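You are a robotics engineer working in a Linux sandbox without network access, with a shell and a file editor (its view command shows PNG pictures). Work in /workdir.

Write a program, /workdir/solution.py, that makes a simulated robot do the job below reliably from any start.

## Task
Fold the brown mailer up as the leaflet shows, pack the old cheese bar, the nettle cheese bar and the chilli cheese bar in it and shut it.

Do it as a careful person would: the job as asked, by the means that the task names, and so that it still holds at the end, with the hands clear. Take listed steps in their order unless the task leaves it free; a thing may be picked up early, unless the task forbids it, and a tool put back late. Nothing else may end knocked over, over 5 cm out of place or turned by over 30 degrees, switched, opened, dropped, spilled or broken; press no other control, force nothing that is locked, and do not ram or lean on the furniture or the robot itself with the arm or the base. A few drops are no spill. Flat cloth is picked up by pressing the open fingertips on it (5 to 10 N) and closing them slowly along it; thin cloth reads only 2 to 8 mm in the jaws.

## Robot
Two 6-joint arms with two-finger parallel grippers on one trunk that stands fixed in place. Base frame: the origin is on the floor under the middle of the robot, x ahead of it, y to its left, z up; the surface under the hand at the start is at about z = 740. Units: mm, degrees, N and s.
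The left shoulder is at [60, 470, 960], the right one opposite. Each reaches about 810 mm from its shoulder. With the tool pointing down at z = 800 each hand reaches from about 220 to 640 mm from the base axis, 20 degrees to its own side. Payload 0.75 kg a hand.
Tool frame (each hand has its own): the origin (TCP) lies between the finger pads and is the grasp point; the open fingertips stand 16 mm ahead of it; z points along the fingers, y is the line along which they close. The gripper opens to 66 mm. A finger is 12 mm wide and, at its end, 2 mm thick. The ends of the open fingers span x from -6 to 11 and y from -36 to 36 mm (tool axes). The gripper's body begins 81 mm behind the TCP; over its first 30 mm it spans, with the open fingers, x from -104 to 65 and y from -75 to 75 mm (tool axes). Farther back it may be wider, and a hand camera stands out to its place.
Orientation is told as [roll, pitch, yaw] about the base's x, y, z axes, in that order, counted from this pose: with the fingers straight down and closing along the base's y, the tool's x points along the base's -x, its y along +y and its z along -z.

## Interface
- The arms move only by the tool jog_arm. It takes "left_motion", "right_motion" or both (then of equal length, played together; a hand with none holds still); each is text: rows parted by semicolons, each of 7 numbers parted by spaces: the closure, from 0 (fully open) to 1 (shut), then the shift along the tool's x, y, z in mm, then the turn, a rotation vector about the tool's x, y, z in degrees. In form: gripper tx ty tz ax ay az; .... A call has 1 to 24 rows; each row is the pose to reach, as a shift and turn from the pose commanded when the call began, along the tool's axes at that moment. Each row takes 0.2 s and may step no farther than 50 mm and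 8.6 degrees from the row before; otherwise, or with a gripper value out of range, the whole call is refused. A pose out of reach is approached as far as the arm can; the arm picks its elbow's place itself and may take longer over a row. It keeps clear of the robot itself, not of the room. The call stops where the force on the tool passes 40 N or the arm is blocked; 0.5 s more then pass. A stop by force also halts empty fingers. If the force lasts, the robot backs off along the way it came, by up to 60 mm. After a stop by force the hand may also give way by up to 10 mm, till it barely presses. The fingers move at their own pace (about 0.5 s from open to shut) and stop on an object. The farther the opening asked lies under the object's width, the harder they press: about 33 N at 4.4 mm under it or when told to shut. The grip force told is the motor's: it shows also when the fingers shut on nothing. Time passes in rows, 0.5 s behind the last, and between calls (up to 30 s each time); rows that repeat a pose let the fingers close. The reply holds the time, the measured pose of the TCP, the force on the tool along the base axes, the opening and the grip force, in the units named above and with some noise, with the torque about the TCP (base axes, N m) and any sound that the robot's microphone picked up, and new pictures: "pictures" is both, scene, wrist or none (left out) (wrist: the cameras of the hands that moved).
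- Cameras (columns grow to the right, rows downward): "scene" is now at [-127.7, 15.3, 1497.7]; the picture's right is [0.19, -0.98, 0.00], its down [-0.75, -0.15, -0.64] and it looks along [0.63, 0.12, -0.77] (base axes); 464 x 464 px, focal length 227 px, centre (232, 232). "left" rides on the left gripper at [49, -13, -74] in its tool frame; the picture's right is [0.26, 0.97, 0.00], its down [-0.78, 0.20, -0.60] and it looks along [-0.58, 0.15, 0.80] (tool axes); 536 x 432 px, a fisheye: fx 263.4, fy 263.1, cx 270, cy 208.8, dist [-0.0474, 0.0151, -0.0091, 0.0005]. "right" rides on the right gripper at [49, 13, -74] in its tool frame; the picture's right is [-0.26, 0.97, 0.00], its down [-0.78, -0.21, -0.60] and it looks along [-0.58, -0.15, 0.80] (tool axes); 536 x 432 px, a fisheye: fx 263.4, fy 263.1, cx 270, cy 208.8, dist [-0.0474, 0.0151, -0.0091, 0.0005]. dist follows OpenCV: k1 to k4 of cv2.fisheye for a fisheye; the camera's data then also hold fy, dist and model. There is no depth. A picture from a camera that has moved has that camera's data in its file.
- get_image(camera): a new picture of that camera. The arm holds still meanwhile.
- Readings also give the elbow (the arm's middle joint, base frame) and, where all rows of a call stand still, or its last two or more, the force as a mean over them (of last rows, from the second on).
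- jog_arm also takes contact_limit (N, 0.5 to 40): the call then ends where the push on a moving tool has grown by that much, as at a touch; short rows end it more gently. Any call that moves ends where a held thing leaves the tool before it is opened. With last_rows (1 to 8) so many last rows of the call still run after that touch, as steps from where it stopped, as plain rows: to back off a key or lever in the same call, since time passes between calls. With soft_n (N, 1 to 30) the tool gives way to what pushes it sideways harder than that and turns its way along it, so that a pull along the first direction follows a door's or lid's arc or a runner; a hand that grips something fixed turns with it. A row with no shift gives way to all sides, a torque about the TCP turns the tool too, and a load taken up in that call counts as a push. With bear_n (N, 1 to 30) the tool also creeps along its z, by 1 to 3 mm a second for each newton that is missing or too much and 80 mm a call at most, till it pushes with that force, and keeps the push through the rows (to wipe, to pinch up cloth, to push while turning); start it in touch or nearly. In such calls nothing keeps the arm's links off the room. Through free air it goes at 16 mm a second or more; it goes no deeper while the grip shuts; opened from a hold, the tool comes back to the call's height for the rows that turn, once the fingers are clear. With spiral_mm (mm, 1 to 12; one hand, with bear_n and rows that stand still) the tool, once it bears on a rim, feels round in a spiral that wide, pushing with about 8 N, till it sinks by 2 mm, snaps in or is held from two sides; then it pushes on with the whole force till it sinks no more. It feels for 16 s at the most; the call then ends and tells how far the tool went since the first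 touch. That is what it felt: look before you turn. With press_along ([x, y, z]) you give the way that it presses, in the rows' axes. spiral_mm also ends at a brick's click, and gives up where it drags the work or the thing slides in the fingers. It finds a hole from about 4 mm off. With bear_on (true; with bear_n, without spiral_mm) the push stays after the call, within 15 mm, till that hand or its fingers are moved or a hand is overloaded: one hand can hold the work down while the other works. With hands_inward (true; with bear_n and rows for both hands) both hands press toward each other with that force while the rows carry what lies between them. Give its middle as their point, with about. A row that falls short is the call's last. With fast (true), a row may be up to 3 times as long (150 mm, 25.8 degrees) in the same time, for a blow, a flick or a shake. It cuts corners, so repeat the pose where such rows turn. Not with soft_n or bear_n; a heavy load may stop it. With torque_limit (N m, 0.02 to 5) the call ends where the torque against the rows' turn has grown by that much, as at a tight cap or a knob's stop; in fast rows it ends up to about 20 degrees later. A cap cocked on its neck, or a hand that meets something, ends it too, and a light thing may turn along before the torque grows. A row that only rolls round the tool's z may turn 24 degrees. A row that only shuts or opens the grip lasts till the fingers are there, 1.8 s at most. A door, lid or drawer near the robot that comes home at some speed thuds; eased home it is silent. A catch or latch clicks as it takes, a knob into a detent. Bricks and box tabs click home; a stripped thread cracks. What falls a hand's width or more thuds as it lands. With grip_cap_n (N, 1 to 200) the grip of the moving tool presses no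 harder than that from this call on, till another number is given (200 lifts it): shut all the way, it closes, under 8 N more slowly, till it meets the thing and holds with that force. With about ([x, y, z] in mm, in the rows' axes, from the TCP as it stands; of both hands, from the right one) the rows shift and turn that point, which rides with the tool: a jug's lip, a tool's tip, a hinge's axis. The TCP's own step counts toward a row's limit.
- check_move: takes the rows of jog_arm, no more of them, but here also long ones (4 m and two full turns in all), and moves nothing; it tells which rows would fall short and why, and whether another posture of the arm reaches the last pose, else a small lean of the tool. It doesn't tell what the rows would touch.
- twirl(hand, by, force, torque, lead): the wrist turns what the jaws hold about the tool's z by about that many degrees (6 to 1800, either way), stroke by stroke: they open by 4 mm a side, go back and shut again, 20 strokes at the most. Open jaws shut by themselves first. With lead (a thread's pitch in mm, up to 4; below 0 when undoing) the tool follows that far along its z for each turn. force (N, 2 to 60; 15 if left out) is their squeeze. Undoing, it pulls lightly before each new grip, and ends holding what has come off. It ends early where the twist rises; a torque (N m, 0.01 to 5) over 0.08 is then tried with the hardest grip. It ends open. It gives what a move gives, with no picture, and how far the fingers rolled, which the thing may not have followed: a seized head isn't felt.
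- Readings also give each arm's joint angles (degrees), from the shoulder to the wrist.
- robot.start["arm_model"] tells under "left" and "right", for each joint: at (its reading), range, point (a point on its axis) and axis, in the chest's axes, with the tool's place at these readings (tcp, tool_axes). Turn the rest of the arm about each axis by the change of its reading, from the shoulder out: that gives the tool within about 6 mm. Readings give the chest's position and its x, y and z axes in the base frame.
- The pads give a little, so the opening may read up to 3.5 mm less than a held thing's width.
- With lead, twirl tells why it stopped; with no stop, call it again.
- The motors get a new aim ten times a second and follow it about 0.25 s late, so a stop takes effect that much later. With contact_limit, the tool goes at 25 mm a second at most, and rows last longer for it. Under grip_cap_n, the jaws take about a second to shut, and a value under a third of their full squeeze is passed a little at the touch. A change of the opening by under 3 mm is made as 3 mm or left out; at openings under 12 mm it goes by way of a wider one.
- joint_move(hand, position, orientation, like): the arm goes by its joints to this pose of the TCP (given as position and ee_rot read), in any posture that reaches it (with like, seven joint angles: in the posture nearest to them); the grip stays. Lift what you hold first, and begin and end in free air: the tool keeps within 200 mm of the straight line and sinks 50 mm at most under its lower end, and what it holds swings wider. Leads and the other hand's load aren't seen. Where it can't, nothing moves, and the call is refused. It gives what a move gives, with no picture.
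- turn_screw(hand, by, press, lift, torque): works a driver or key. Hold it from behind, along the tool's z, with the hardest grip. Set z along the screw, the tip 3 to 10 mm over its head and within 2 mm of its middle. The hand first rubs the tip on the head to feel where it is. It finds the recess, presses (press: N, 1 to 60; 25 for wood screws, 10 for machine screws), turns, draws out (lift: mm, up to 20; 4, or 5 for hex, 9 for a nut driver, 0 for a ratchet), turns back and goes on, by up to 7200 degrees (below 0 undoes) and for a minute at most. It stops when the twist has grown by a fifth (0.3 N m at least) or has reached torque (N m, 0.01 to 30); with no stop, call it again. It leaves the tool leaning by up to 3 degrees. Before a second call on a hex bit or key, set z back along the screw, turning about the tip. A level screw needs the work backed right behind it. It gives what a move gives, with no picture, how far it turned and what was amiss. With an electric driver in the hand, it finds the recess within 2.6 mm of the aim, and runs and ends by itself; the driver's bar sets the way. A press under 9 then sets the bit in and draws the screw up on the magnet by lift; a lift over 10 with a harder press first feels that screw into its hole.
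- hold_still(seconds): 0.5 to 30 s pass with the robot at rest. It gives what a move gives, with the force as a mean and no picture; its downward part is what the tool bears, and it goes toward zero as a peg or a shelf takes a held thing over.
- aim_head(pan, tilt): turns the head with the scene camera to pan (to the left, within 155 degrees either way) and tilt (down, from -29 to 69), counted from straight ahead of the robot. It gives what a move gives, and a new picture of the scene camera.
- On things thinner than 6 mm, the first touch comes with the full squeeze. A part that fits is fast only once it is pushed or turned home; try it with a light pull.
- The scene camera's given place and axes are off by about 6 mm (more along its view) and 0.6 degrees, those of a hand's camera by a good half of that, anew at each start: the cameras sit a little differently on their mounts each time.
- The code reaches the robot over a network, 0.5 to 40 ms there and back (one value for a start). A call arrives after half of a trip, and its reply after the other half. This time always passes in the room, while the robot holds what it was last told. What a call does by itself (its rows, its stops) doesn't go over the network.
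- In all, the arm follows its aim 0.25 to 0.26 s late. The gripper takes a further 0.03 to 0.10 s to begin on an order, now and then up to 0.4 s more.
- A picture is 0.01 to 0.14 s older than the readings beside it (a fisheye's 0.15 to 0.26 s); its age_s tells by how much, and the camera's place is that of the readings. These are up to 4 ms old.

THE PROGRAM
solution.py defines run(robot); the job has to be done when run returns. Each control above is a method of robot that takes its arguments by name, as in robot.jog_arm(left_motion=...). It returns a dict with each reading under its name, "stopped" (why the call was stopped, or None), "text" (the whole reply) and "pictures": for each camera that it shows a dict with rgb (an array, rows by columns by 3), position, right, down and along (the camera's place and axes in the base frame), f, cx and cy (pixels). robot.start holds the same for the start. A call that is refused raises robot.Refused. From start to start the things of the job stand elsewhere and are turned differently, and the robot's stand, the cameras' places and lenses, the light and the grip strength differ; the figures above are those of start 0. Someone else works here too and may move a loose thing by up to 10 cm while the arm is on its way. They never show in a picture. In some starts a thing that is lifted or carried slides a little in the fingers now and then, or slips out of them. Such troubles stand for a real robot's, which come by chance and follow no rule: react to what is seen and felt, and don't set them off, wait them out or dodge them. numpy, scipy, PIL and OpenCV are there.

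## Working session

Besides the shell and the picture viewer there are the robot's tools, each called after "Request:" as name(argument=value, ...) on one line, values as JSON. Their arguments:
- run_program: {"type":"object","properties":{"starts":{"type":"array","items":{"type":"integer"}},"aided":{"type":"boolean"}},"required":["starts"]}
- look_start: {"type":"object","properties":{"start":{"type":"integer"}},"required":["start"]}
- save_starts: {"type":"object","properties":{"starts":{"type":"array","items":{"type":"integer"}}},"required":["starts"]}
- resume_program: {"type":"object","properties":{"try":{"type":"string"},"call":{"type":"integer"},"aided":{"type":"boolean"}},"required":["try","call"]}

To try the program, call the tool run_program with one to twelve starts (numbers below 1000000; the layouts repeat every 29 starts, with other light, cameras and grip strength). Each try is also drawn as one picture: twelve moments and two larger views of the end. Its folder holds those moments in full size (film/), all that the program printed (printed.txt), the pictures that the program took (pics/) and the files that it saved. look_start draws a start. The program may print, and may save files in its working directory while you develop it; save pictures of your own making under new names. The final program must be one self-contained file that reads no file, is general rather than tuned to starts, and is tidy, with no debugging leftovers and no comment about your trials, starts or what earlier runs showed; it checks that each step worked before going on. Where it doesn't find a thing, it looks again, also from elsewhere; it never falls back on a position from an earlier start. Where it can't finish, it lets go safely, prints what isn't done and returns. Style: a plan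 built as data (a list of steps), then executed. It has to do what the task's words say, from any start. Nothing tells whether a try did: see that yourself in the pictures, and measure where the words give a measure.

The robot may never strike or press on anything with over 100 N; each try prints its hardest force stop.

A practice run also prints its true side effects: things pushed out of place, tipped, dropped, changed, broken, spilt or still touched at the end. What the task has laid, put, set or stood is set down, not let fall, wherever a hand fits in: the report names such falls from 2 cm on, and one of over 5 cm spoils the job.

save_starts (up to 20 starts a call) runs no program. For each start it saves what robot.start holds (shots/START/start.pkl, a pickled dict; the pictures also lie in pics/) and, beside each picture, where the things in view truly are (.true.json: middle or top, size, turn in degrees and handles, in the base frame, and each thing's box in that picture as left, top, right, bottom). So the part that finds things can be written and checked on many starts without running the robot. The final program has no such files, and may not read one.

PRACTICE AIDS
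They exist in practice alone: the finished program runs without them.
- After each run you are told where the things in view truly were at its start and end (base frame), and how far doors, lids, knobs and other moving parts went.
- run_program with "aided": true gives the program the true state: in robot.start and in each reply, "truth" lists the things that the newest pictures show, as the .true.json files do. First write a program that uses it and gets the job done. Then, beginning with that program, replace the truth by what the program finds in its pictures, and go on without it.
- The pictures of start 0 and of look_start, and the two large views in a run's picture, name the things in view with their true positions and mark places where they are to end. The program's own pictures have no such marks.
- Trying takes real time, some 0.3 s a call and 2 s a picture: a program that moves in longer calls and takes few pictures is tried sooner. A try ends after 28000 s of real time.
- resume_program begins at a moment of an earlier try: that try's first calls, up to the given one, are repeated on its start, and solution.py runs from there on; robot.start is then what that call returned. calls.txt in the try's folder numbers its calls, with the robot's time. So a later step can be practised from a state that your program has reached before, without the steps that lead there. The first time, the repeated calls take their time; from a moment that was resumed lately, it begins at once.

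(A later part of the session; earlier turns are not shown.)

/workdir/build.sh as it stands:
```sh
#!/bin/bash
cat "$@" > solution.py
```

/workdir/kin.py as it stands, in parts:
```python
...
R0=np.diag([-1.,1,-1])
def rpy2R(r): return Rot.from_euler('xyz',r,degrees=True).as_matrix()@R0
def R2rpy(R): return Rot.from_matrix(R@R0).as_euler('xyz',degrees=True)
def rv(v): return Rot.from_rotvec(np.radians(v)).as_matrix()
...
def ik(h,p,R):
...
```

View /workdir/tmp/a.png

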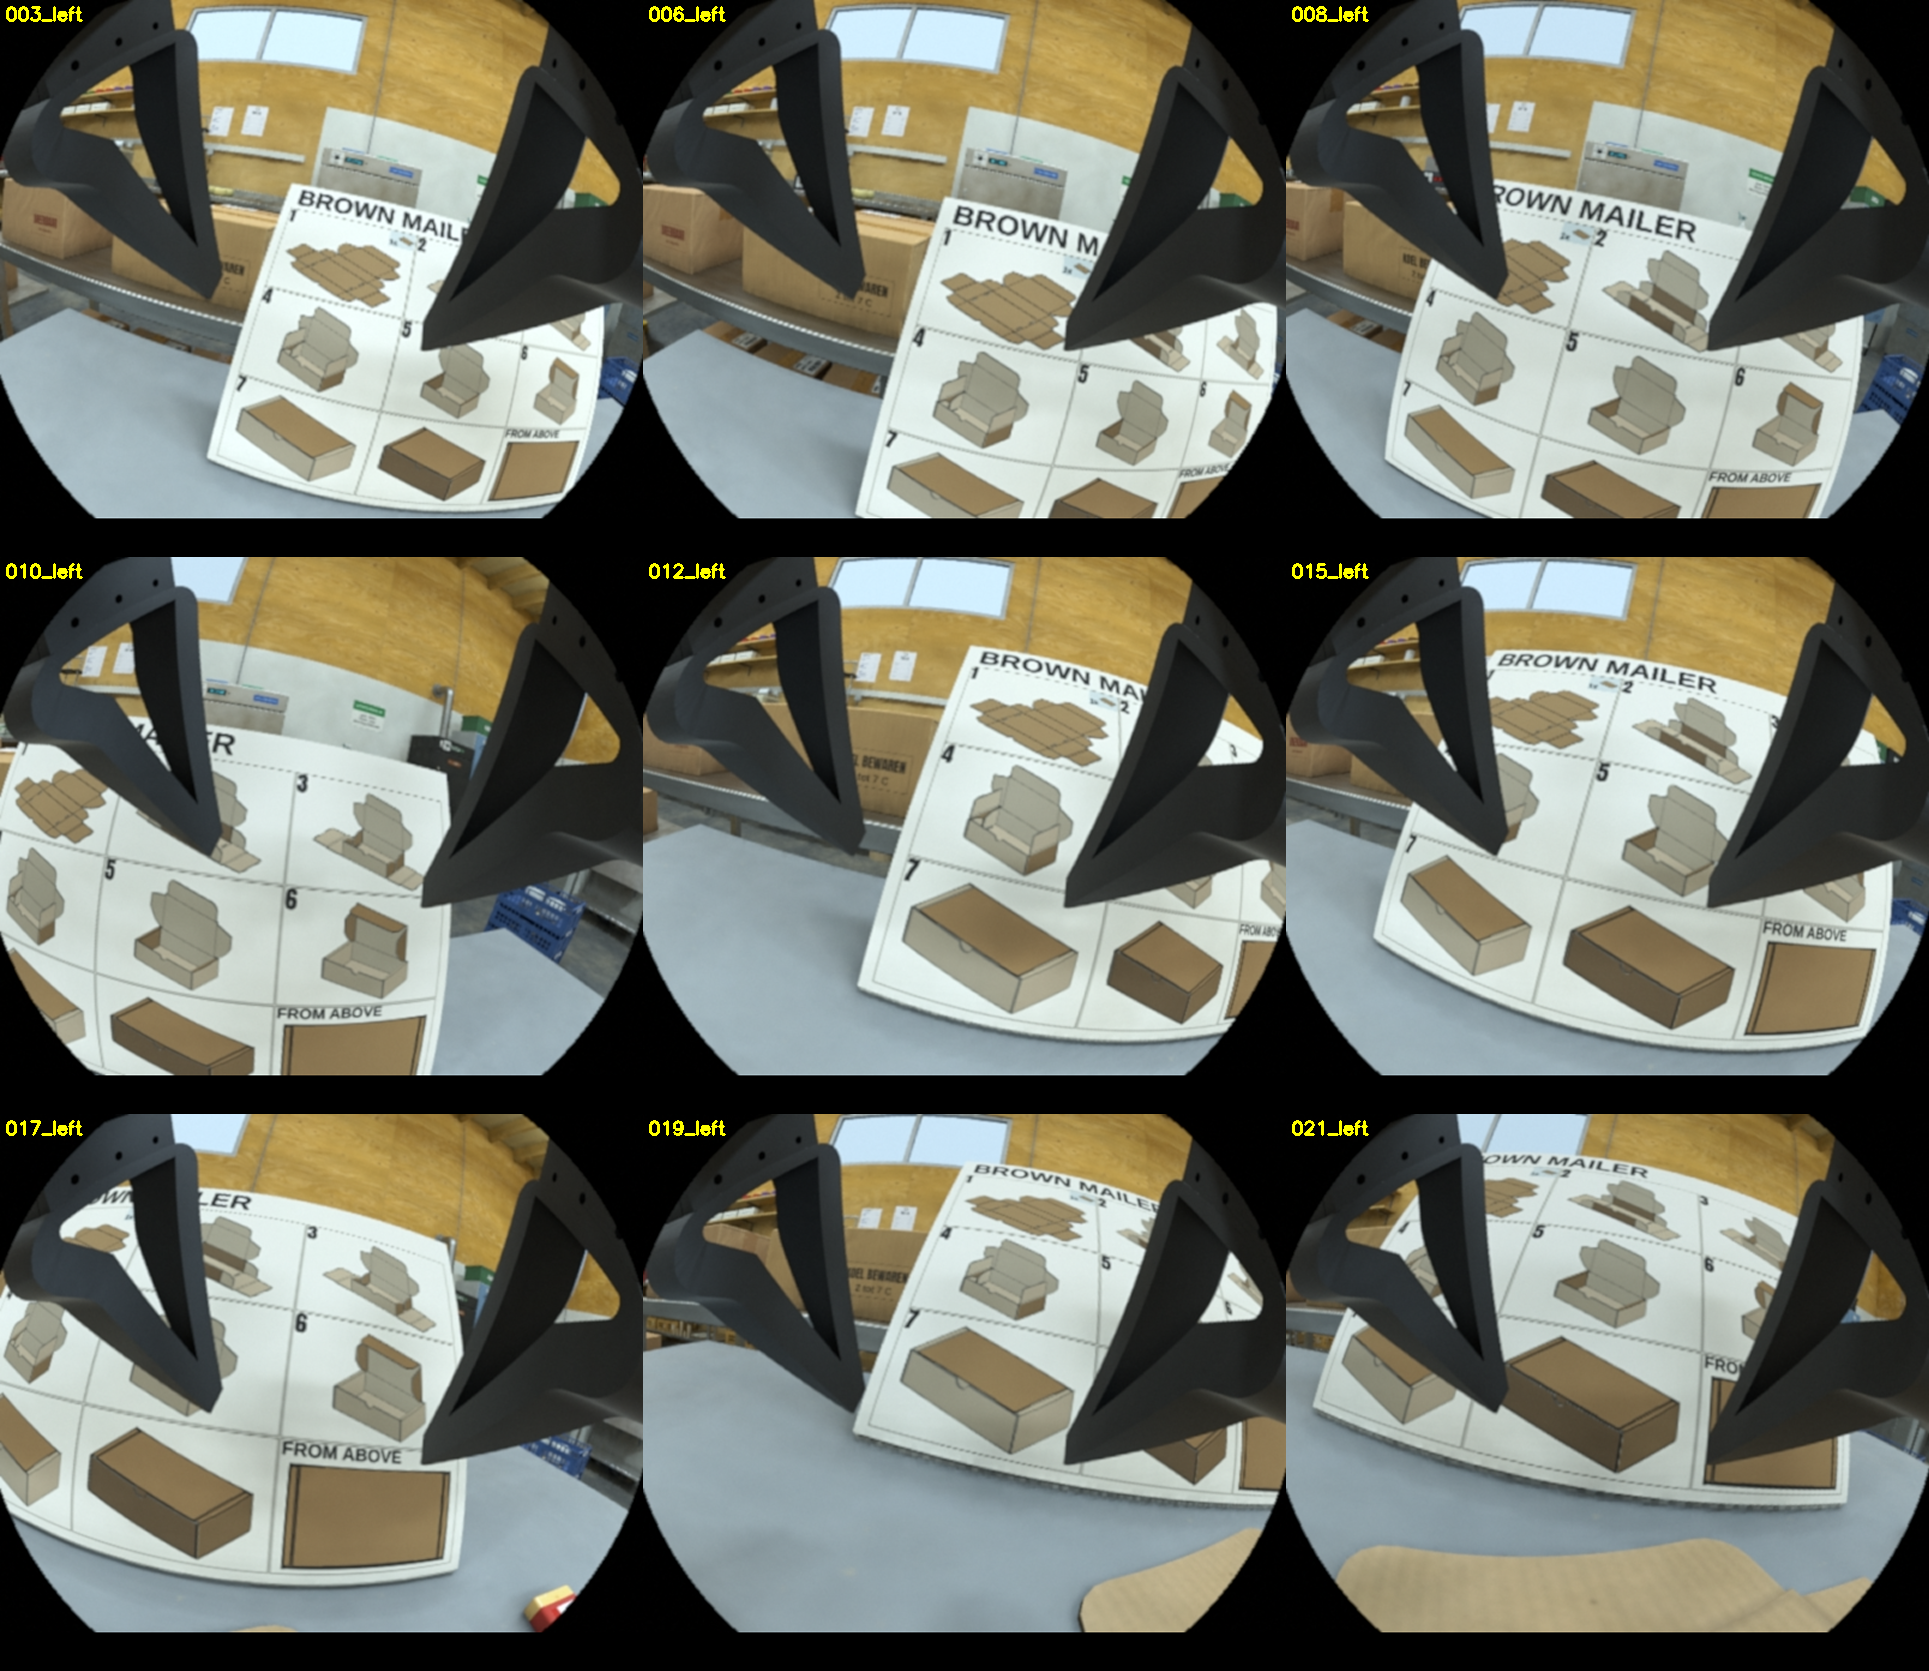

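View /workdir/tmp/b.png

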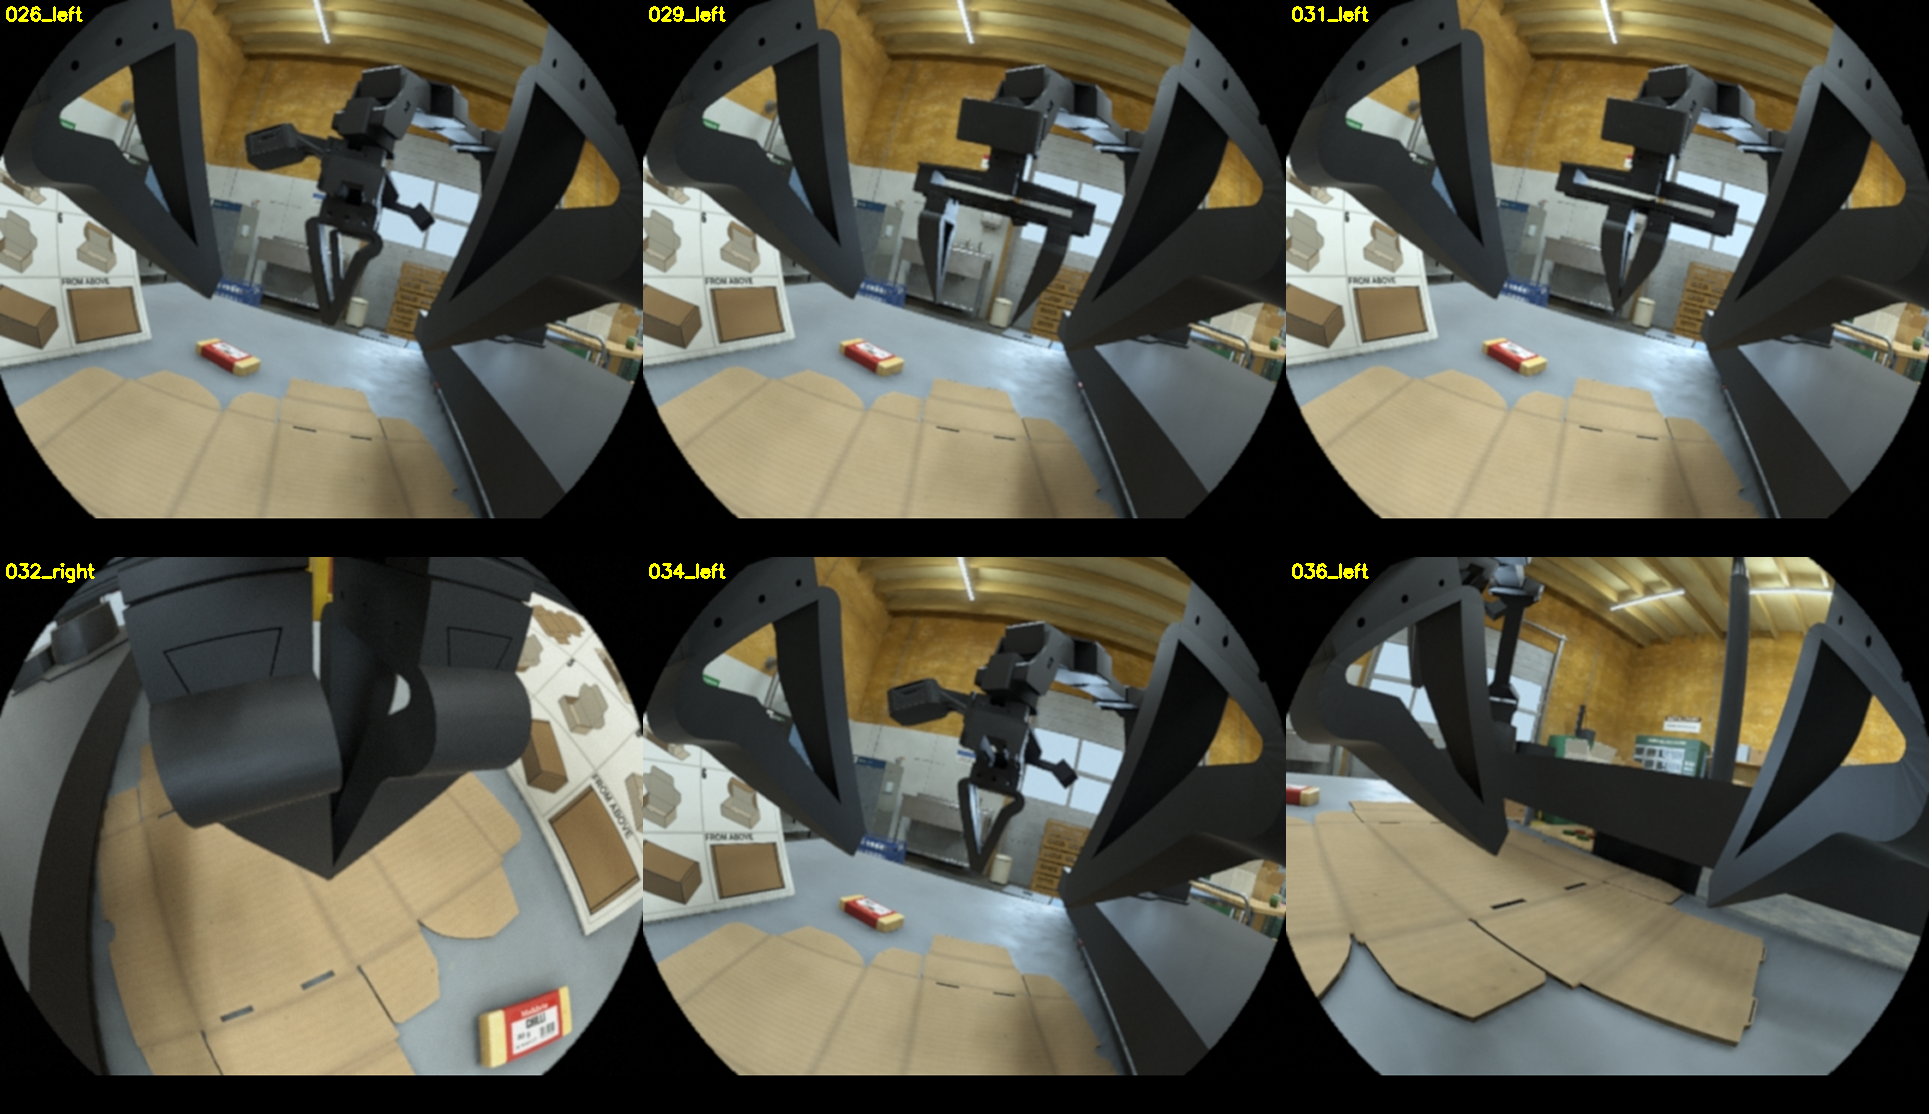

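```bash
cd /workdir; cat > vis.py <<'EOF'
import numpy as np, cv2, json
from kin import *
def load(path):
    c=json.load(open(path+'.json')); c={k:(np.array(v) if isinstance(v,list) else v) for k,v in c.items()}
    c['rgb']=cv2.imread(path+'.png')[:,:,::-1].copy(); return c
def camR(c):
    R=np.column_stack([c['right'],c['down'],c['along']]); u,s,vt=np.linalg.svd(R); return u@vt
def proj(c,P,R=None,t=None):
    R=camR(c) if R is None else R; t=c['position'] if t is None else t
    q=(np.asarray(P)-t)@R
    if 'dist' in c:
        r=np.hypot(q[...,0],q[...,1])+1e-9; th=np.arctan2(r,q[...,2]); k=c['dist']; t2=th*th
        d=th*(1+t2*(k[0]+t2*(k[1]+t2*(k[2]+t2*k[3]))))/r
        return np.stack([c['cx']+c['f']*d*q[...,0],c['cy']+c['fy']*d*q[...,1]],-1)
    return np.stack([c['cx']+c['f']*q[...,0]/q[...,2],c['cy']+c['f']*q[...,1]/q[...,2]],-1)
def rays(c,uv):
    uv=np.asarray(uv,float)
    x=(uv[...,0]-c['cx'])/c['f']; y=(uv[...,1]-c['cy'])/c.get('fy',c['f'])
    if 'dist' in c:
        d=np.hypot(x,y)+1e-9; th=d.copy(); k=c['dist']
        for _ in range(8):
            t2=th*th; th=d/(1+t2*(k[0]+t2*(k[1]+t2*(k[2]+t2*k[3]))))
        return np.stack([np.sin(th)*x/d,np.sin(th)*y/d,np.cos(th)],-1)
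    v=np.stack([x,y,np.ones_like(x)],-1); return v/np.linalg.norm(v,axis=-1,keepdims=True)
def rect(c,cen,yaw,R=None,t=None,s=2.,z=743,xr=(-140,300),yr=(-250,250)):
    X,Y=np.meshgrid(np.arange(xr[1],xr[0],-1/s),np.arange(yr[1],yr[0],-1/s),indexing='ij')
    P=np.stack([X,Y,0*X],-1)@rv([0,0,yaw]).T+[cen[0],cen[1],z]
    uv=proj(c,P,R,t).astype(np.float32)
    return cv2.remap(c['rgb'],uv[...,0],uv[...,1],cv2.INTER_CUBIC)
EOF
cat > e1.py <<'EOF'
def run(robot):
    def jm(h,p,R):
        q=ik(h,p,R)
        try:
            r=robot.joint_move(hand=h,position=[float(x) for x in p],orientation=[float(x) for x in R2rpy(R)])
            robot.hold_still(seconds=0.5)
            print(h,p,'->',r[h+'_position'],r[h+'_ee_rot'],r[h+'_joint angles'],r['time_s'],r['stopped'])
            return r
        except robot.Refused as e: print('refused',e,q)
    jm('right',[300,-350,1000],R0)
    for p,o in [([420,120,900],[0,0,0]),([420,60,860],[0,0,15]),([340,200,840],[0,15,15]),([480,160,830],[0,10,15]),([540,120,830],[0,-10,-30]),([340,60,830],[0,10,15]),([400,200,950],[0,20,-60])]:
        if jm('left',p,rpy2R(o)): robot.get_image(camera='left')
    jm('left',[330,350,1000],R0)
    for p,o in [([420,-60,900],[0,0,0]),([420,-20,860],[0,0,0]),([400,-130,840],[0,15,0]),([500,-70,830],[0,0,0]),([540,-20,830],[0,-10,30]),([340,-40,830],[0,10,0]),([400,-150,950],[0,20,60])]:
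        if jm('right',p,rpy2R(o)): robot.get_image(camera='right')
    jm('right',[300,-350,1000],R0)
    robot.get_image(camera='scene')
EOF
./build.sh kin.py e1.py
```

```text
(no output)
```

Request:
run_program(starts=[0])

```text
start 0: the program ran to its end; ended at 41 s after 47 calls; force stops 0; side effects: none; picture: runs/006_start0/film.png
truly, at the start (base frame, mm): brown mailer middle [294.0, 18.0, 741.0], turned -78.0 degrees; old cheese bar middle [312.0, 483.0, 749.0], turned 85.0 degrees; brown mailer inside top [298.0, 19.0, 743.0], turned -78.0 degrees; nettle cheese bar middle [341.0, 338.0, 749.0], turned -34.0 degrees; chilli cheese bar middle [487.0, -175.0, 749.0], turned -15.0 degrees; brown mailer front wall middle [208.0, 0.0, 741.0], turned to 0.0 degrees (shut 90.0, open 0.0); brown mailer back wall middle [381.0, 36.0, 741.0], turned to -0.0 degrees (shut 90.0, open 0.0); brown mailer left inner wall middle [254.0, 212.0, 741.0], turned to 0.0 degrees (shut 90.0, open 0.0); brown mailer left back ear middle [354.0, 159.0, 741.0], turned to 0.0 degrees (shut 90.0, open 0.0); brown mailer right outer wall middle [321.0, -112.0, 741.0], turned to -0.0 degrees (shut 90.0, open 0.0); brown mailer left wall top middle [260.0, 180.0, 741.0], turned to 0.0 degrees (shut 90.0, open 0.0); brown mailer right front ear middle [235.0, -123.0, 741.0], turned to -0.0 degrees (shut 90.0, open 0.0); brown mailer left outer wall middle [267.0, 148.0, 741.0], turned to -0.0 degrees (shut 90.0, open 0.0); brown mailer right back ear middle [405.0, -88.0, 741.0], turned to 0.0 degrees (shut 90.0, open 0.0); brown mailer right wall top middle [328.0, -145.0, 741.0], turned to 0.0 degrees (shut 90.0, open 0.0); brown mailer left lid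 wing middle [444.0, 165.0, 741.0], turned to 0.0 degrees (shut 90.0, open 0.0)
truly, at the end (base frame, mm): brown mailer middle [294.0, 18.0, 741.0], turned -78.0 degrees; old cheese bar middle [312.0, 483.0, 749.0], turned 85.0 degrees; brown mailer inside top [298.0, 19.0, 743.0], turned -78.0 degrees; nettle cheese bar middle [341.0, 338.0, 749.0], turned -34.0 degrees; chilli cheese bar middle [487.0, -175.0, 749.0], turned -15.0 degrees; brown mailer left inner wall middle [254.0, 212.0, 741.0], turned to 0.0 degrees (shut 90.0, open 0.0); brown mailer right inner wall middle [335.0, -176.0, 741.0], turned to 0.0 degrees (shut 90.0, open 0.0); brown mailer left wall top middle [260.0, 180.0, 741.0], turned to 0.0 degrees (shut 90.0, open 0.0); brown mailer left back ear middle [354.0, 159.0, 741.0], turned to 0.0 degrees (shut 90.0, open 0.0); brown mailer right wall top middle [328.0, -145.0, 741.0], turned to 0.0 degrees (shut 90.0, open 0.0); brown mailer left outer wall middle [267.0, 148.0, 741.0], turned to -0.0 degrees (shut 90.0, open 0.0); brown mailer left lid wing middle [444.0, 165.0, 741.0], turned to 0.0 degrees (shut 90.0, open 0.0); brown mailer right front ear middle [235.0, -123.0, 741.0], turned to -0.0 degrees (shut 90.0, open 0.0); brown mailer right outer wall middle [321.0, -112.0, 741.0], turned to -0.0 degrees (shut 90.0, open 0.0); brown mailer left front ear middle [183.0, 123.0, 741.0], turned to -0.0 degrees (shut 90.0, open 0.0); brown mailer right back ear middle [405.0, -88.0, 741.0], turned to 0.0 degrees (shut 90.0, open 0.0)
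truly, parts that move: brown mailer front wall turns from 90 (shut) to 0 (open) degrees: 0 at the start, 0 to 0 on the way, 0 at the end; brown mailer back wall turns from 90 (shut) to 0 (open) degrees: -0 at the start, -0 to -0 on the way, -0 at the end; brown mailer left inner wall turns from 90 (shut) to 0 (open) degrees: 0 at the start, 0 to 0 on the way, 0 at the end; brown mailer left back ear turns from 90 (shut) to 0 (open) degrees: 0 at the start, 0 to 0 on the way, 0 at the end; brown mailer right outer wall turns from 90 (shut) to 0 (open) degrees: -0 at the start, -0 to -0 on the way, -0 at the end; brown mailer left wall top turns from 90 (shut) to 0 (open) degrees: 0 at the start, 0 to 0 on the way, 0 at the end; brown mailer right front ear turns from 90 (shut) to 0 (open) degrees: -0 at the start, -0 to -0 on the way, -0 at the end; brown mailer left outer wall turns from 90 (shut) to 0 (open) degrees: -0 at the start, -0 to -0 on the way, -0 at the end
right [300, -350, 1000] -> [299.5, -348.9, 996.0] [-0.7, 1.1, -0.1] [26.9, -14.8, 0.0, 118.2, -0.1, 77.9, 26.9] 2.5 None
left [420, 120, 900] -> [416.9, 124.5, 892.4] [1.0, 1.1, -0.1] [44.1, 33.3, 0.0, 73.3, 0.0, 74.9, 43.9] 4.9 None
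left [420, 60, 860] -> [416.4, 63.0, 852.0] [0.8, 0.3, 14.8] [48.8, 45.1, 0.0, 60.0, 0.0, 75.8, 63.5] 6.9 None
left [340, 200, 840] -> [336.3, 202.3, 828.2] [1.6, 15.8, 15.4] [38.1, 25.5, 0.0, 102.5, 13.1, 63.4, 46.1] 9.5 None
left [480, 160, 830] -> [475.9, 161.5, 822.9] [0.4, 10.9, 15.0] [33.5, 47.3, 0.0, 62.4, 8.1, 78.1, 46.2] 12.0 None
left [540, 120, 830] -> [536.0, 124.0, 820.7] [0.1, -8.7, -29.8] [36.4, 51.0, 0.0, 55.2, -1.2, 65.2, 7.0] 14.2 None
left [340, 60, 830] -> [338.5, 63.9, 811.2] [1.7, 10.5, 14.9] [51.9, 41.8, 0.0, 75.3, 9.7, 69.0, 62.7] 16.6 None
left [400, 200, 950] -> [396.2, 200.9, 931.7] [-1.0, 22.2, -60.3] [41.5, 32.2, 0.0, 70.4, -6.2, 98.8, -18.5] 19.4 None
left [330, 350, 1000] -> [329.8, 350.3, 994.0] [0.6, 1.1, -0.3] [24.0, -9.7, 0.0, 113.6, -0.1, 77.4, 23.6] 22.0 None
right [420, -60, 900] -> [418.0, -63.3, 892.0] [-1.0, 0.7, 0.2] [48.7, 43.4, 0.0, 55.2, -0.1, 82.6, 48.5] 24.9 None
right [420, -20, 860] -> [416.4, -22.4, 851.3] [-1.0, 0.7, 0.4] [51.5, 54.4, 0.0, 42.4, -0.1, 84.5, 51.1] 26.9 None
right [400, -130, 840] -> [396.9, -133.6, 822.0] [-2.0, 16.5, -0.4] [41.1, 43.3, 0.0, 71.2, 9.5, 79.5, 38.2] 29.2 None
right [500, -70, 830] -> [497.2, -73.0, 820.3] [-0.7, 1.2, 0.0] [42.1, 64.2, 0.0, 29.1, 0.4, 88.2, 42.0] 31.8 None
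refused it found no way there; nothing moved None
right [340, -40, 830] -> [336.6, -45.0, 810.3] [-2.2, 11.2, -0.1] [53.9, 46.6, 0.0, 66.3, 8.0, 75.7, 51.1] 34.2 None
right [400, -150, 950] -> [397.2, -151.3, 929.7] [0.7, 22.5, 60.0] [45.5, 40.6, 0.0, 56.0, -5.0, 105.4, -14.9] 36.8 None
right [300, -350, 1000] -> [299.8, -349.7, 995.3] [-0.5, 1.0, 0.4] [26.7, -14.8, 0.0, 118.4, 0.0, 77.6, 26.2] 39.7 None
```

```bash
cd /workdir; python3 -c "
from vis import *
import glob
fs=sorted(glob.glob('runs/006_start0/pics/*.png'))[3:]
print(fs)
ims=[]
for f in fs:
    c=load(f[:-4]); im=rect(c,(294,18),12,s=0.8)[:,:,::-1].copy()
    for x in [-59,59,118,233]: cv2.line(im,(0,int((300-x)*.8)),(400,int((300-x)*.8)),(0,0,255),1)
    for y in [-103,103]: cv2.line(im,(int((250-y)*.8),0),(int((250-y)*.8),400),(0,0,255),1)
    cv2.putText(im,f.split('/')[-1][:-4],(5,20),0,0.6,(0,255,255),2)
    ims.append(im)
while len(ims)%5: ims.append(ims[0]*0)
cv2.imwrite('tmp/a.png',np.vstack([np.hstack(ims[i:i+5]) for i in range(0,len(ims),5)]))
"
```

```text
['runs/006_start0/pics/006_left.png', 'runs/006_start0/pics/009_left.png', 'runs/006_start0/pics/012_left.png', 'runs/006_start0/pics/016_left.png', 'runs/006_start0/pics/019_left.png', 'runs/006_start0/pics/023_left.png', 'runs/006_start0/pics/026_left.png', 'runs/006_start0/pics/032_right.png', 'runs/006_start0/pics/035_right.png', 'runs/006_start0/pics/039_right.png', 'runs/006_start0/pics/042_right.png', 'runs/006_start0/pics/047_right.png', 'runs/006_start0/pics/050_right.png', 'runs/006_start0/pics/054_scene.png']
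```

View /workdir/tmp/a.png

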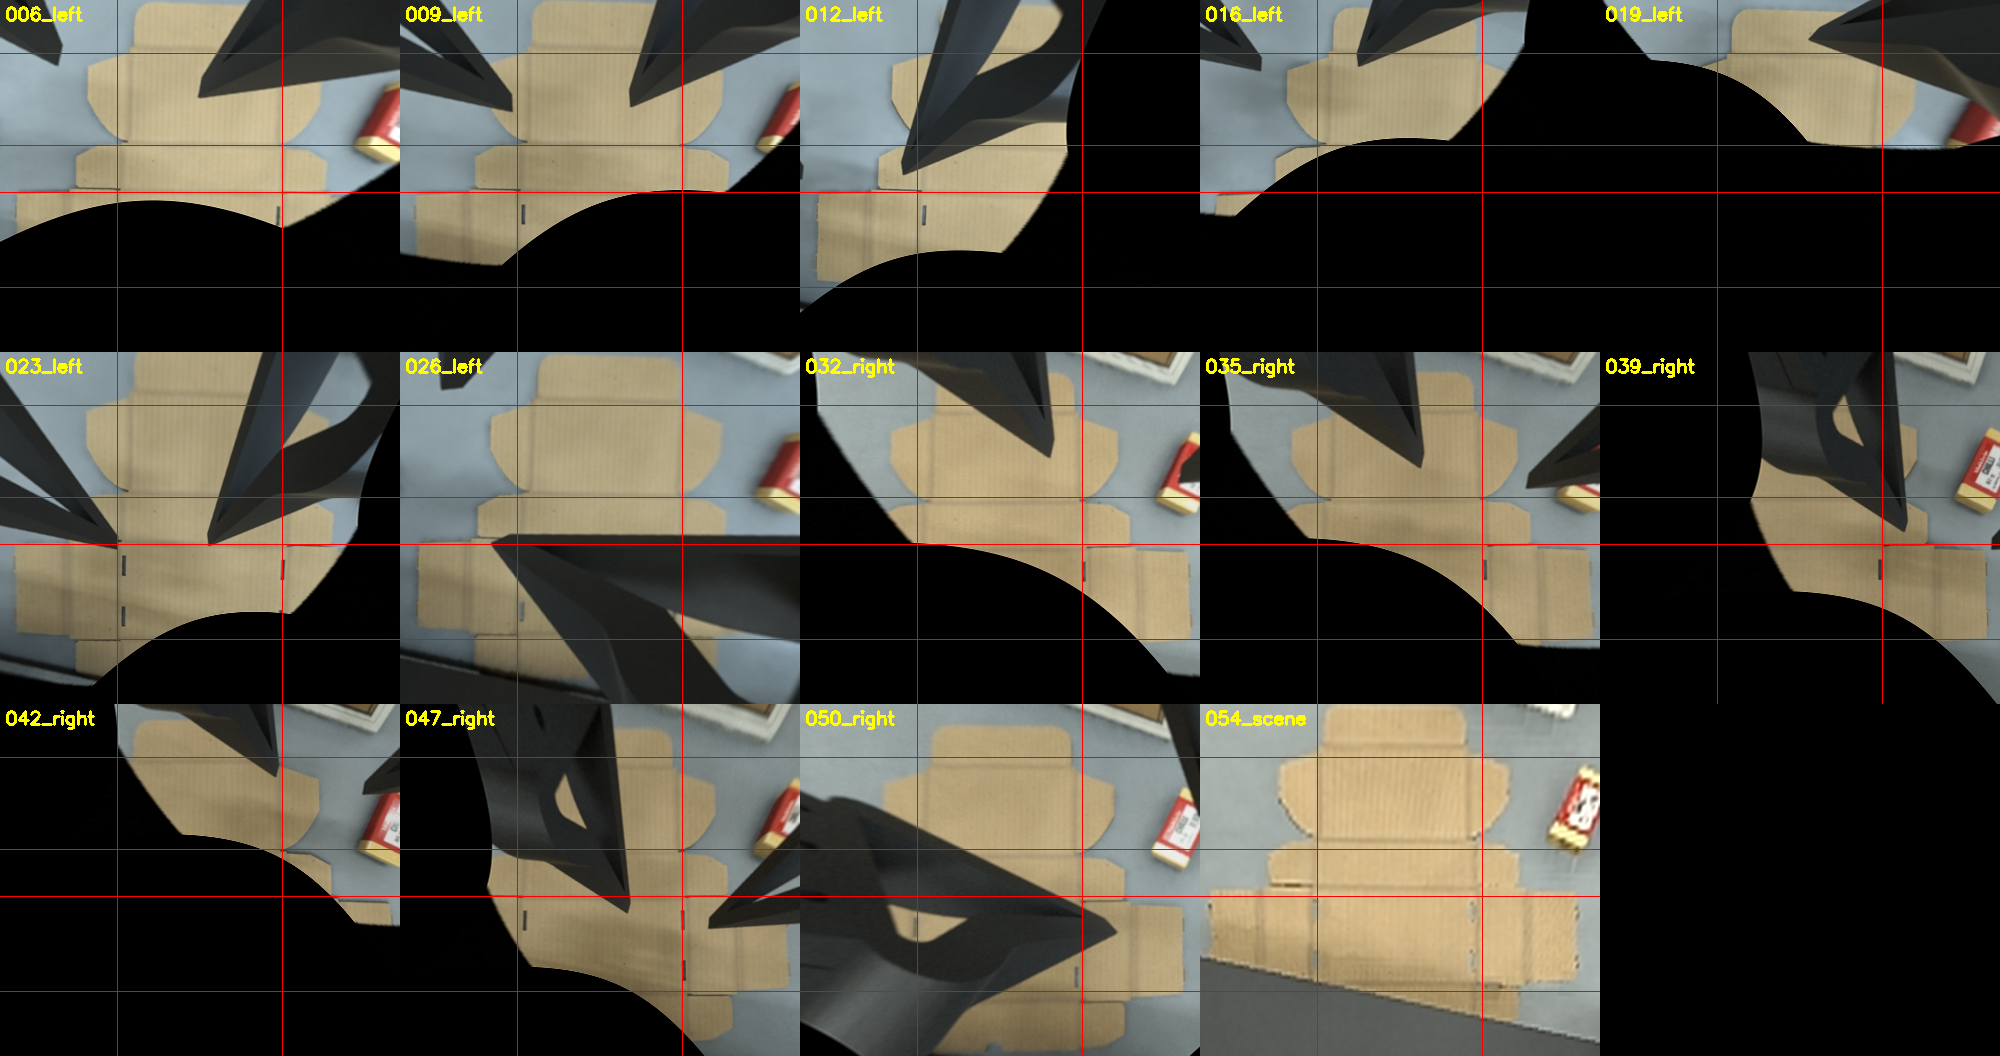

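```bash
cd /workdir; cat > t_outline.py <<'EOF'
from vis import *
import glob
from scipy.optimize import least_squares
from scipy.ndimage import map_coordinates
segs=[[(-117.5,15),(-117.5,98)],[(-106,152),(-64,152)],[(-57,172),(-57,225)],[(57,172),(57,225)][::-1],[(-15,227),(15,227)],[(64,152),(100,152)],[(186,143),(206,143)],[(242,87),(265,87)],[(284.3,65),(284.3,0)]]
P=[];N=[]
for a,b in segs:
    a=np.array(a,float);b=np.array(b,float);L=np.linalg.norm(b-a);t=(b-a)/L;n=np.array([-t[1],t[0]])
    for s in np.arange(0,L,3):
        for sg in (1,-1):
            P.append([*((a+t*s)*[1,sg]),0]);N.append([*(n*[1,sg]),0])
P=np.array(P);N=np.array(N)
# crease lines and slots
C=[];CN=[]
for x,y0 in [(-59,90),(59,90),(118.2,85),(232.7,80)]:
    for y in np.arange(-y0,y0,4): C.append([x,y,0]);CN.append([1,0,0])
for sg in (1,-1):
  for y,x0,x1 in [(165.7,-50,50),(100,65,110),(100,-110,-65),(92,130,220),(103.3,-14,14)]:
    for x in np.arange(x0,x1,4): C.append([x,y*sg,0]);CN.append([0,1,0])
C=np.array(C,float);CN=np.array(CN,float)
B=rv([0,0,12]);o=np.array([294,18,743.])
acc=0;wacc=0
fs=sorted(glob.glob('runs/006_start0/pics/*.png'))[3:-1]+['runs/004_start0/pics/015_right.png','runs/004_start0/pics/017_left.png','runs/005_start0/pics/032_right.png']
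for f in fs:
    c=load(f[:-4]); im=c['rgb'].astype(np.float32); ch=cv2.GaussianBlur(im[...,0]-im[...,2],(0,0),0.7); lum=cv2.GaussianBlur(im.mean(2),(0,0),0.8)
    ok=cv2.erode((cv2.morphologyEx(lum,cv2.MORPH_CLOSE,np.ones((7,7)))>85).astype(np.uint8),np.ones((7,7)))
    R=camR(c);t=c['position'].copy()
    for rng in (14,8,5,3,3):
        ss=np.arange(-rng,rng+.01,.25)
        W=(P[:,None]+N[:,None]*ss[:,None])@B.T+o
        uv=proj(c,W,R,t); v=map_coordinates(ch,[uv[...,1],uv[...,0]],order=1); g=-np.gradient(v,axis=1); k=g.argmax(1); i=np.arange(len(P))
        good=(map_coordinates(ok,[uv[i,k,1],uv[i,k,0]],order=0)>0)&(v.max(1)-v.min(1)>25)&(k>0)&(k<len(ss)-1)
        U=uv[i,k][good];PP=P[good];NN=N[good]
        if rng<=5:
            W=(C[:,None]+CN[:,None]*ss[:,None])@B.T+o
            uv=proj(c,W,R,t); v=map_coordinates(lum,[uv[...,1],uv[...,0]],order=1); k=v.argmin(1); i=np.arange(len(C))
            good=(map_coordinates(ok,[uv[i,k,1],uv[i,k,0]],order=0)>0)&(k>0)&(k<len(ss)-1)
            U=np.r_[U,uv[i,k][good]];PP=np.r_[PP,C[good]];NN=np.r_[NN,CN[good]]
        d=rays(c,U)
        def res(x):
            RR=rv(x[:3])@R;tt=t+x[3:]; D=d@RR.T; Q=(tt+D*((743-tt[2])/D[:,2])[:,None]-o)@B
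            return np.r_[((Q-PP)*NN).sum(1),x[:3]*.3,x[3:]*.1]
        s=least_squares(res,np.zeros(6),loss='soft_l1',f_scale=.5); R=rv(s.x[:3])@R;t=t+s.x[3:]
    rms=np.median(np.abs(s.fun))
    print(f[-14:],len(U),round(rms,2),(t-c['position']).round(1),np.degrees(Rot.from_matrix(R@camR(c).T).as_rotvec()).round(1))
    S=4
    r=rect(c,(294,18),12,R,t,s=S).astype(np.float32)
    c2=dict(c); c2['rgb']=ok.astype(np.float32); w=np.clip(rect(c2,(294,18),12,R,t,s=S),0,1)
    X,Y=np.meshgrid(np.arange(300,-140,-1/S),np.arange(250,-250,-1/S),indexing='ij')
    dist=np.linalg.norm(np.stack([X,Y,0*X],-1)@B.T+o-t,axis=-1); w=w*((t[2]-743)/dist**2*150)**4*(rms<.45)
    acc=acc+r*w[...,None];wacc=wacc+w
acc=acc[:,:1000]+acc[:,:999:-1][:,:1000]; wacc=wacc[:,:1000]+wacc[:,:999:-1][:,:1000]
im=np.clip(acc/(wacc[...,None]+1e-12),0,255).astype(np.uint8)[:,:,::-1].copy()
o_=im.copy()
for x in range(-140,300,10): cv2.line(im,(0,(300-x)*4),(1000,(300-x)*4),(0,0,255) if x%50==0 else (255,0,0),1)
for y in range(0,250,10): cv2.line(im,((250-y)*4,0),((250-y)*4,1800),(0,0,255) if y%50==0 else (255,0,0),1)
im=cv2.addWeighted(im,.25,o_,.75,0)
for x in range(-100,300,50): cv2.putText(im,str(x),(0,(300-x)*4),0,.6,(0,0,0),2)
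for y in range(0,250,50): cv2.putText(im,str(y),((250-y)*4-20,20),0,.6,(0,0,0),2)
cv2.imwrite('tmp/a.png',im); cv2.imwrite('tmp/avg.png',o_)
EOF
python3 t_outline.py
```

```text
s/006_left.png 259 0.54 [ 6.3  6.2 -4. ] [-1.1  2.3  1.1]
s/009_left.png 256 0.65 [ 6.1  8.9 -3.8] [-1.4  2.1  1. ]
s/012_left.png 150 0.57 [ 7.1 -0.7  0.9] [-0.6  2.6  1.4]
s/016_left.png 86 0.53 [-6.7  4.2 -6.2] [-1.1 -0.7  1.8]
s/019_left.png 108 0.23 [  7.3   8.4 -10.3] [-2.9  2.3  0.6]
s/023_left.png 278 0.68 [ 4.9  6.3 -3.3] [-0.7  2.   1.4]
s/026_left.png 296 0.67 [ 5.1  6.4 -5.9] [-1.2  2.6  1.1]
/032_right.png 257 0.51 [-1.7 11.2  1.1] [-0.8 -1.5 -0.3]
/035_right.png 267 0.47 [-3.2  9.8 -0.3] [-0.4 -1.5 -0.5]
/039_right.png 156 0.72 [-8.7 16.   0.4] [-3.2 -3.4 -0.6]
/042_right.png 103 0.41 [-0.7  8.4 -3.9] [ 0.2 -0.8 -1. ]
/047_right.png 195 0.65 [-5.8 11.5 -1.8] [-0.9 -2.1 -1. ]
/050_right.png 300 0.53 [-0.   5.7  0.6] [-0.8 -1.7 -0. ]
/015_right.png 329 0.66 [-4.9 10.3  1.4] [-1.  -3.1 -0.8]
s/017_left.png 461 0.88 [ 6.3 -3.9  3.5] [-1.4  1.2  1.3]
/032_right.png 231 0.52 [-4.3  4.4  0.5] [-0.5 -2.  -0. ]
```

View /workdir/tmp/a.png

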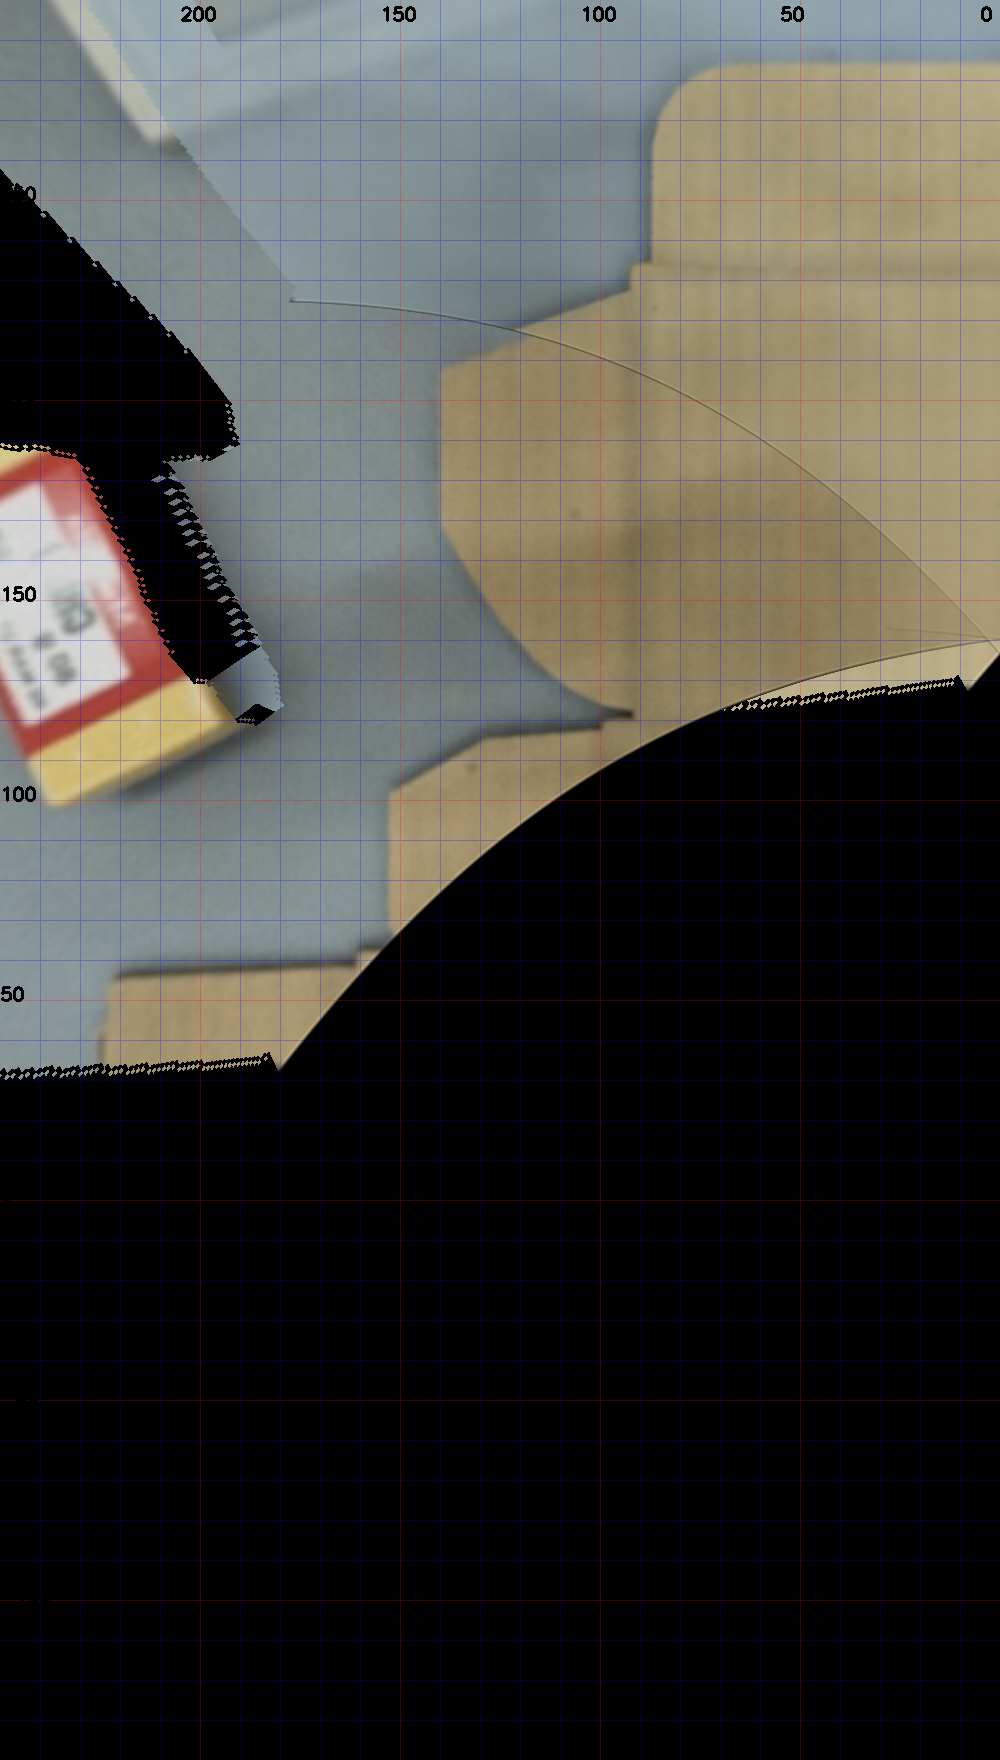

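```bash
cd /workdir; python3 - <<'EOF'
s=open('t_outline.py').read()
s=s.replace("P=[];N=[]\nfor a,b in segs:","P=[];N=[];ID=[]\nfor j,(a,b) in enumerate(segs):").replace("N.append([*(n*[1,sg]),0])","N.append([*(n*[1,sg]),0]);ID.append(j)")
s=s.replace("P=np.array(P);N=np.array(N)","P=np.array(P);N=np.array(N);ID=np.array(ID)\nimport os\noff=np.load('tmp/off.npy') if os.path.exists('tmp/off.npy') else np.zeros(len(segs))\nP=P+N*off[ID][:,None];RES=[[] for _ in segs]")
s=s.replace("U=uv[i,k][good];","U=uv[i,k][good];II=ID[good];")
s=s.replace("    rms=np.median","    for j,e in zip(II,s.fun): RES[j].append(e)\n    rms=np.median")
s=s.replace("(rms<.45)","(rms<.6)").replace("    print(f[-14:]","    if V: print(f[-14:]").replace("    S=4\n","    S=4\n    if not V: continue\n").replace("import glob","import glob,sys\nV=len(sys.argv)>1")
s=s.replace("acc=acc[:,:1000]","off=off+np.array([np.median(r) for r in RES])*1.3;np.save('tmp/off.npy',off);print(off.round(2))\nif not V: sys.exit()\nacc=acc[:,:1000]")
open('t_outline.py','w').write(s)
EOF
for i in 1 2 3 4 5 6; do python3 t_outline.py; done; python3 t_outline.py v
```

```text
[ 0.49  2.13 -0.91 -0.81  0.17  2.22 -1.28  0.35  0.58]
[ 0.86  3.43 -1.74 -1.14  0.33  3.16 -1.25  0.33  0.92]
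[ 1.21  3.75 -2.04 -1.13  0.68  3.46 -1.    0.32  1.21]
[ 1.31  3.95 -2.04 -1.07  0.81  3.48 -0.95  0.6   1.26]
[ 1.39  3.94 -2.01 -1.03  0.94  3.52 -0.92  0.58  1.29]
[ 1.49  4.03 -2.01 -0.99  1.01  3.54 -0.91  0.56  1.31]
s/006_left.png 272 0.49 [ 5.3  6.8 -3.6] [-1.3  2.1  1.2]
s/009_left.png 278 0.48 [ 5.9  8.4 -3. ] [-1.3  2.1  1.2]
s/012_left.png 165 0.47 [ 5.   9.1 -2.7] [-2.4  2.5  1.4]
s/016_left.png 119 0.46 [ 3.5  6.5 -3.8] [-1.6  1.8  1.3]
s/019_left.png 108 0.04 [ 6.   6.  -6.8] [-1.9  2.   1. ]
s/023_left.png 281 0.48 [ 4.2  7.3 -2.7] [-1.   1.9  1.3]
s/026_left.png 324 0.43 [ 5.   7.5 -5.1] [-1.3  2.6  1.1]
/032_right.png 271 0.51 [-3.3  9.9 -0.3] [-0.6 -1.9 -0.3]
/035_right.png 281 0.48 [-4.4  9.5 -1.1] [-0.4 -2.  -0.4]
/039_right.png 166 0.47 [-0.6  2.9 -0.8] [ 0.1 -0.9  0.2]
/042_right.png 111 0.28 [-2.5  9.5 -0.8] [-0.6 -1.6 -0.6]
/047_right.png 204 0.43 [-4.8  8.  -0.7] [-0.4 -1.9 -0.4]
/050_right.png 324 0.48 [-2.7  5.7  1.1] [-0.9 -2.2 -0. ]
/015_right.png 376 0.49 [-4.4  9.9  3.4] [-1.1 -3.  -0.6]
s/017_left.png 477 0.54 [ 5.3 -1.1  1. ] [-1.8  0.8  1.1]
/032_right.png 238 0.48 [-4.7  3.4  0.8] [-0.2 -2.  -0.2]
[ 1.48  4.07 -1.99 -0.98  1.1   3.59 -0.89  0.54  1.33]
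```

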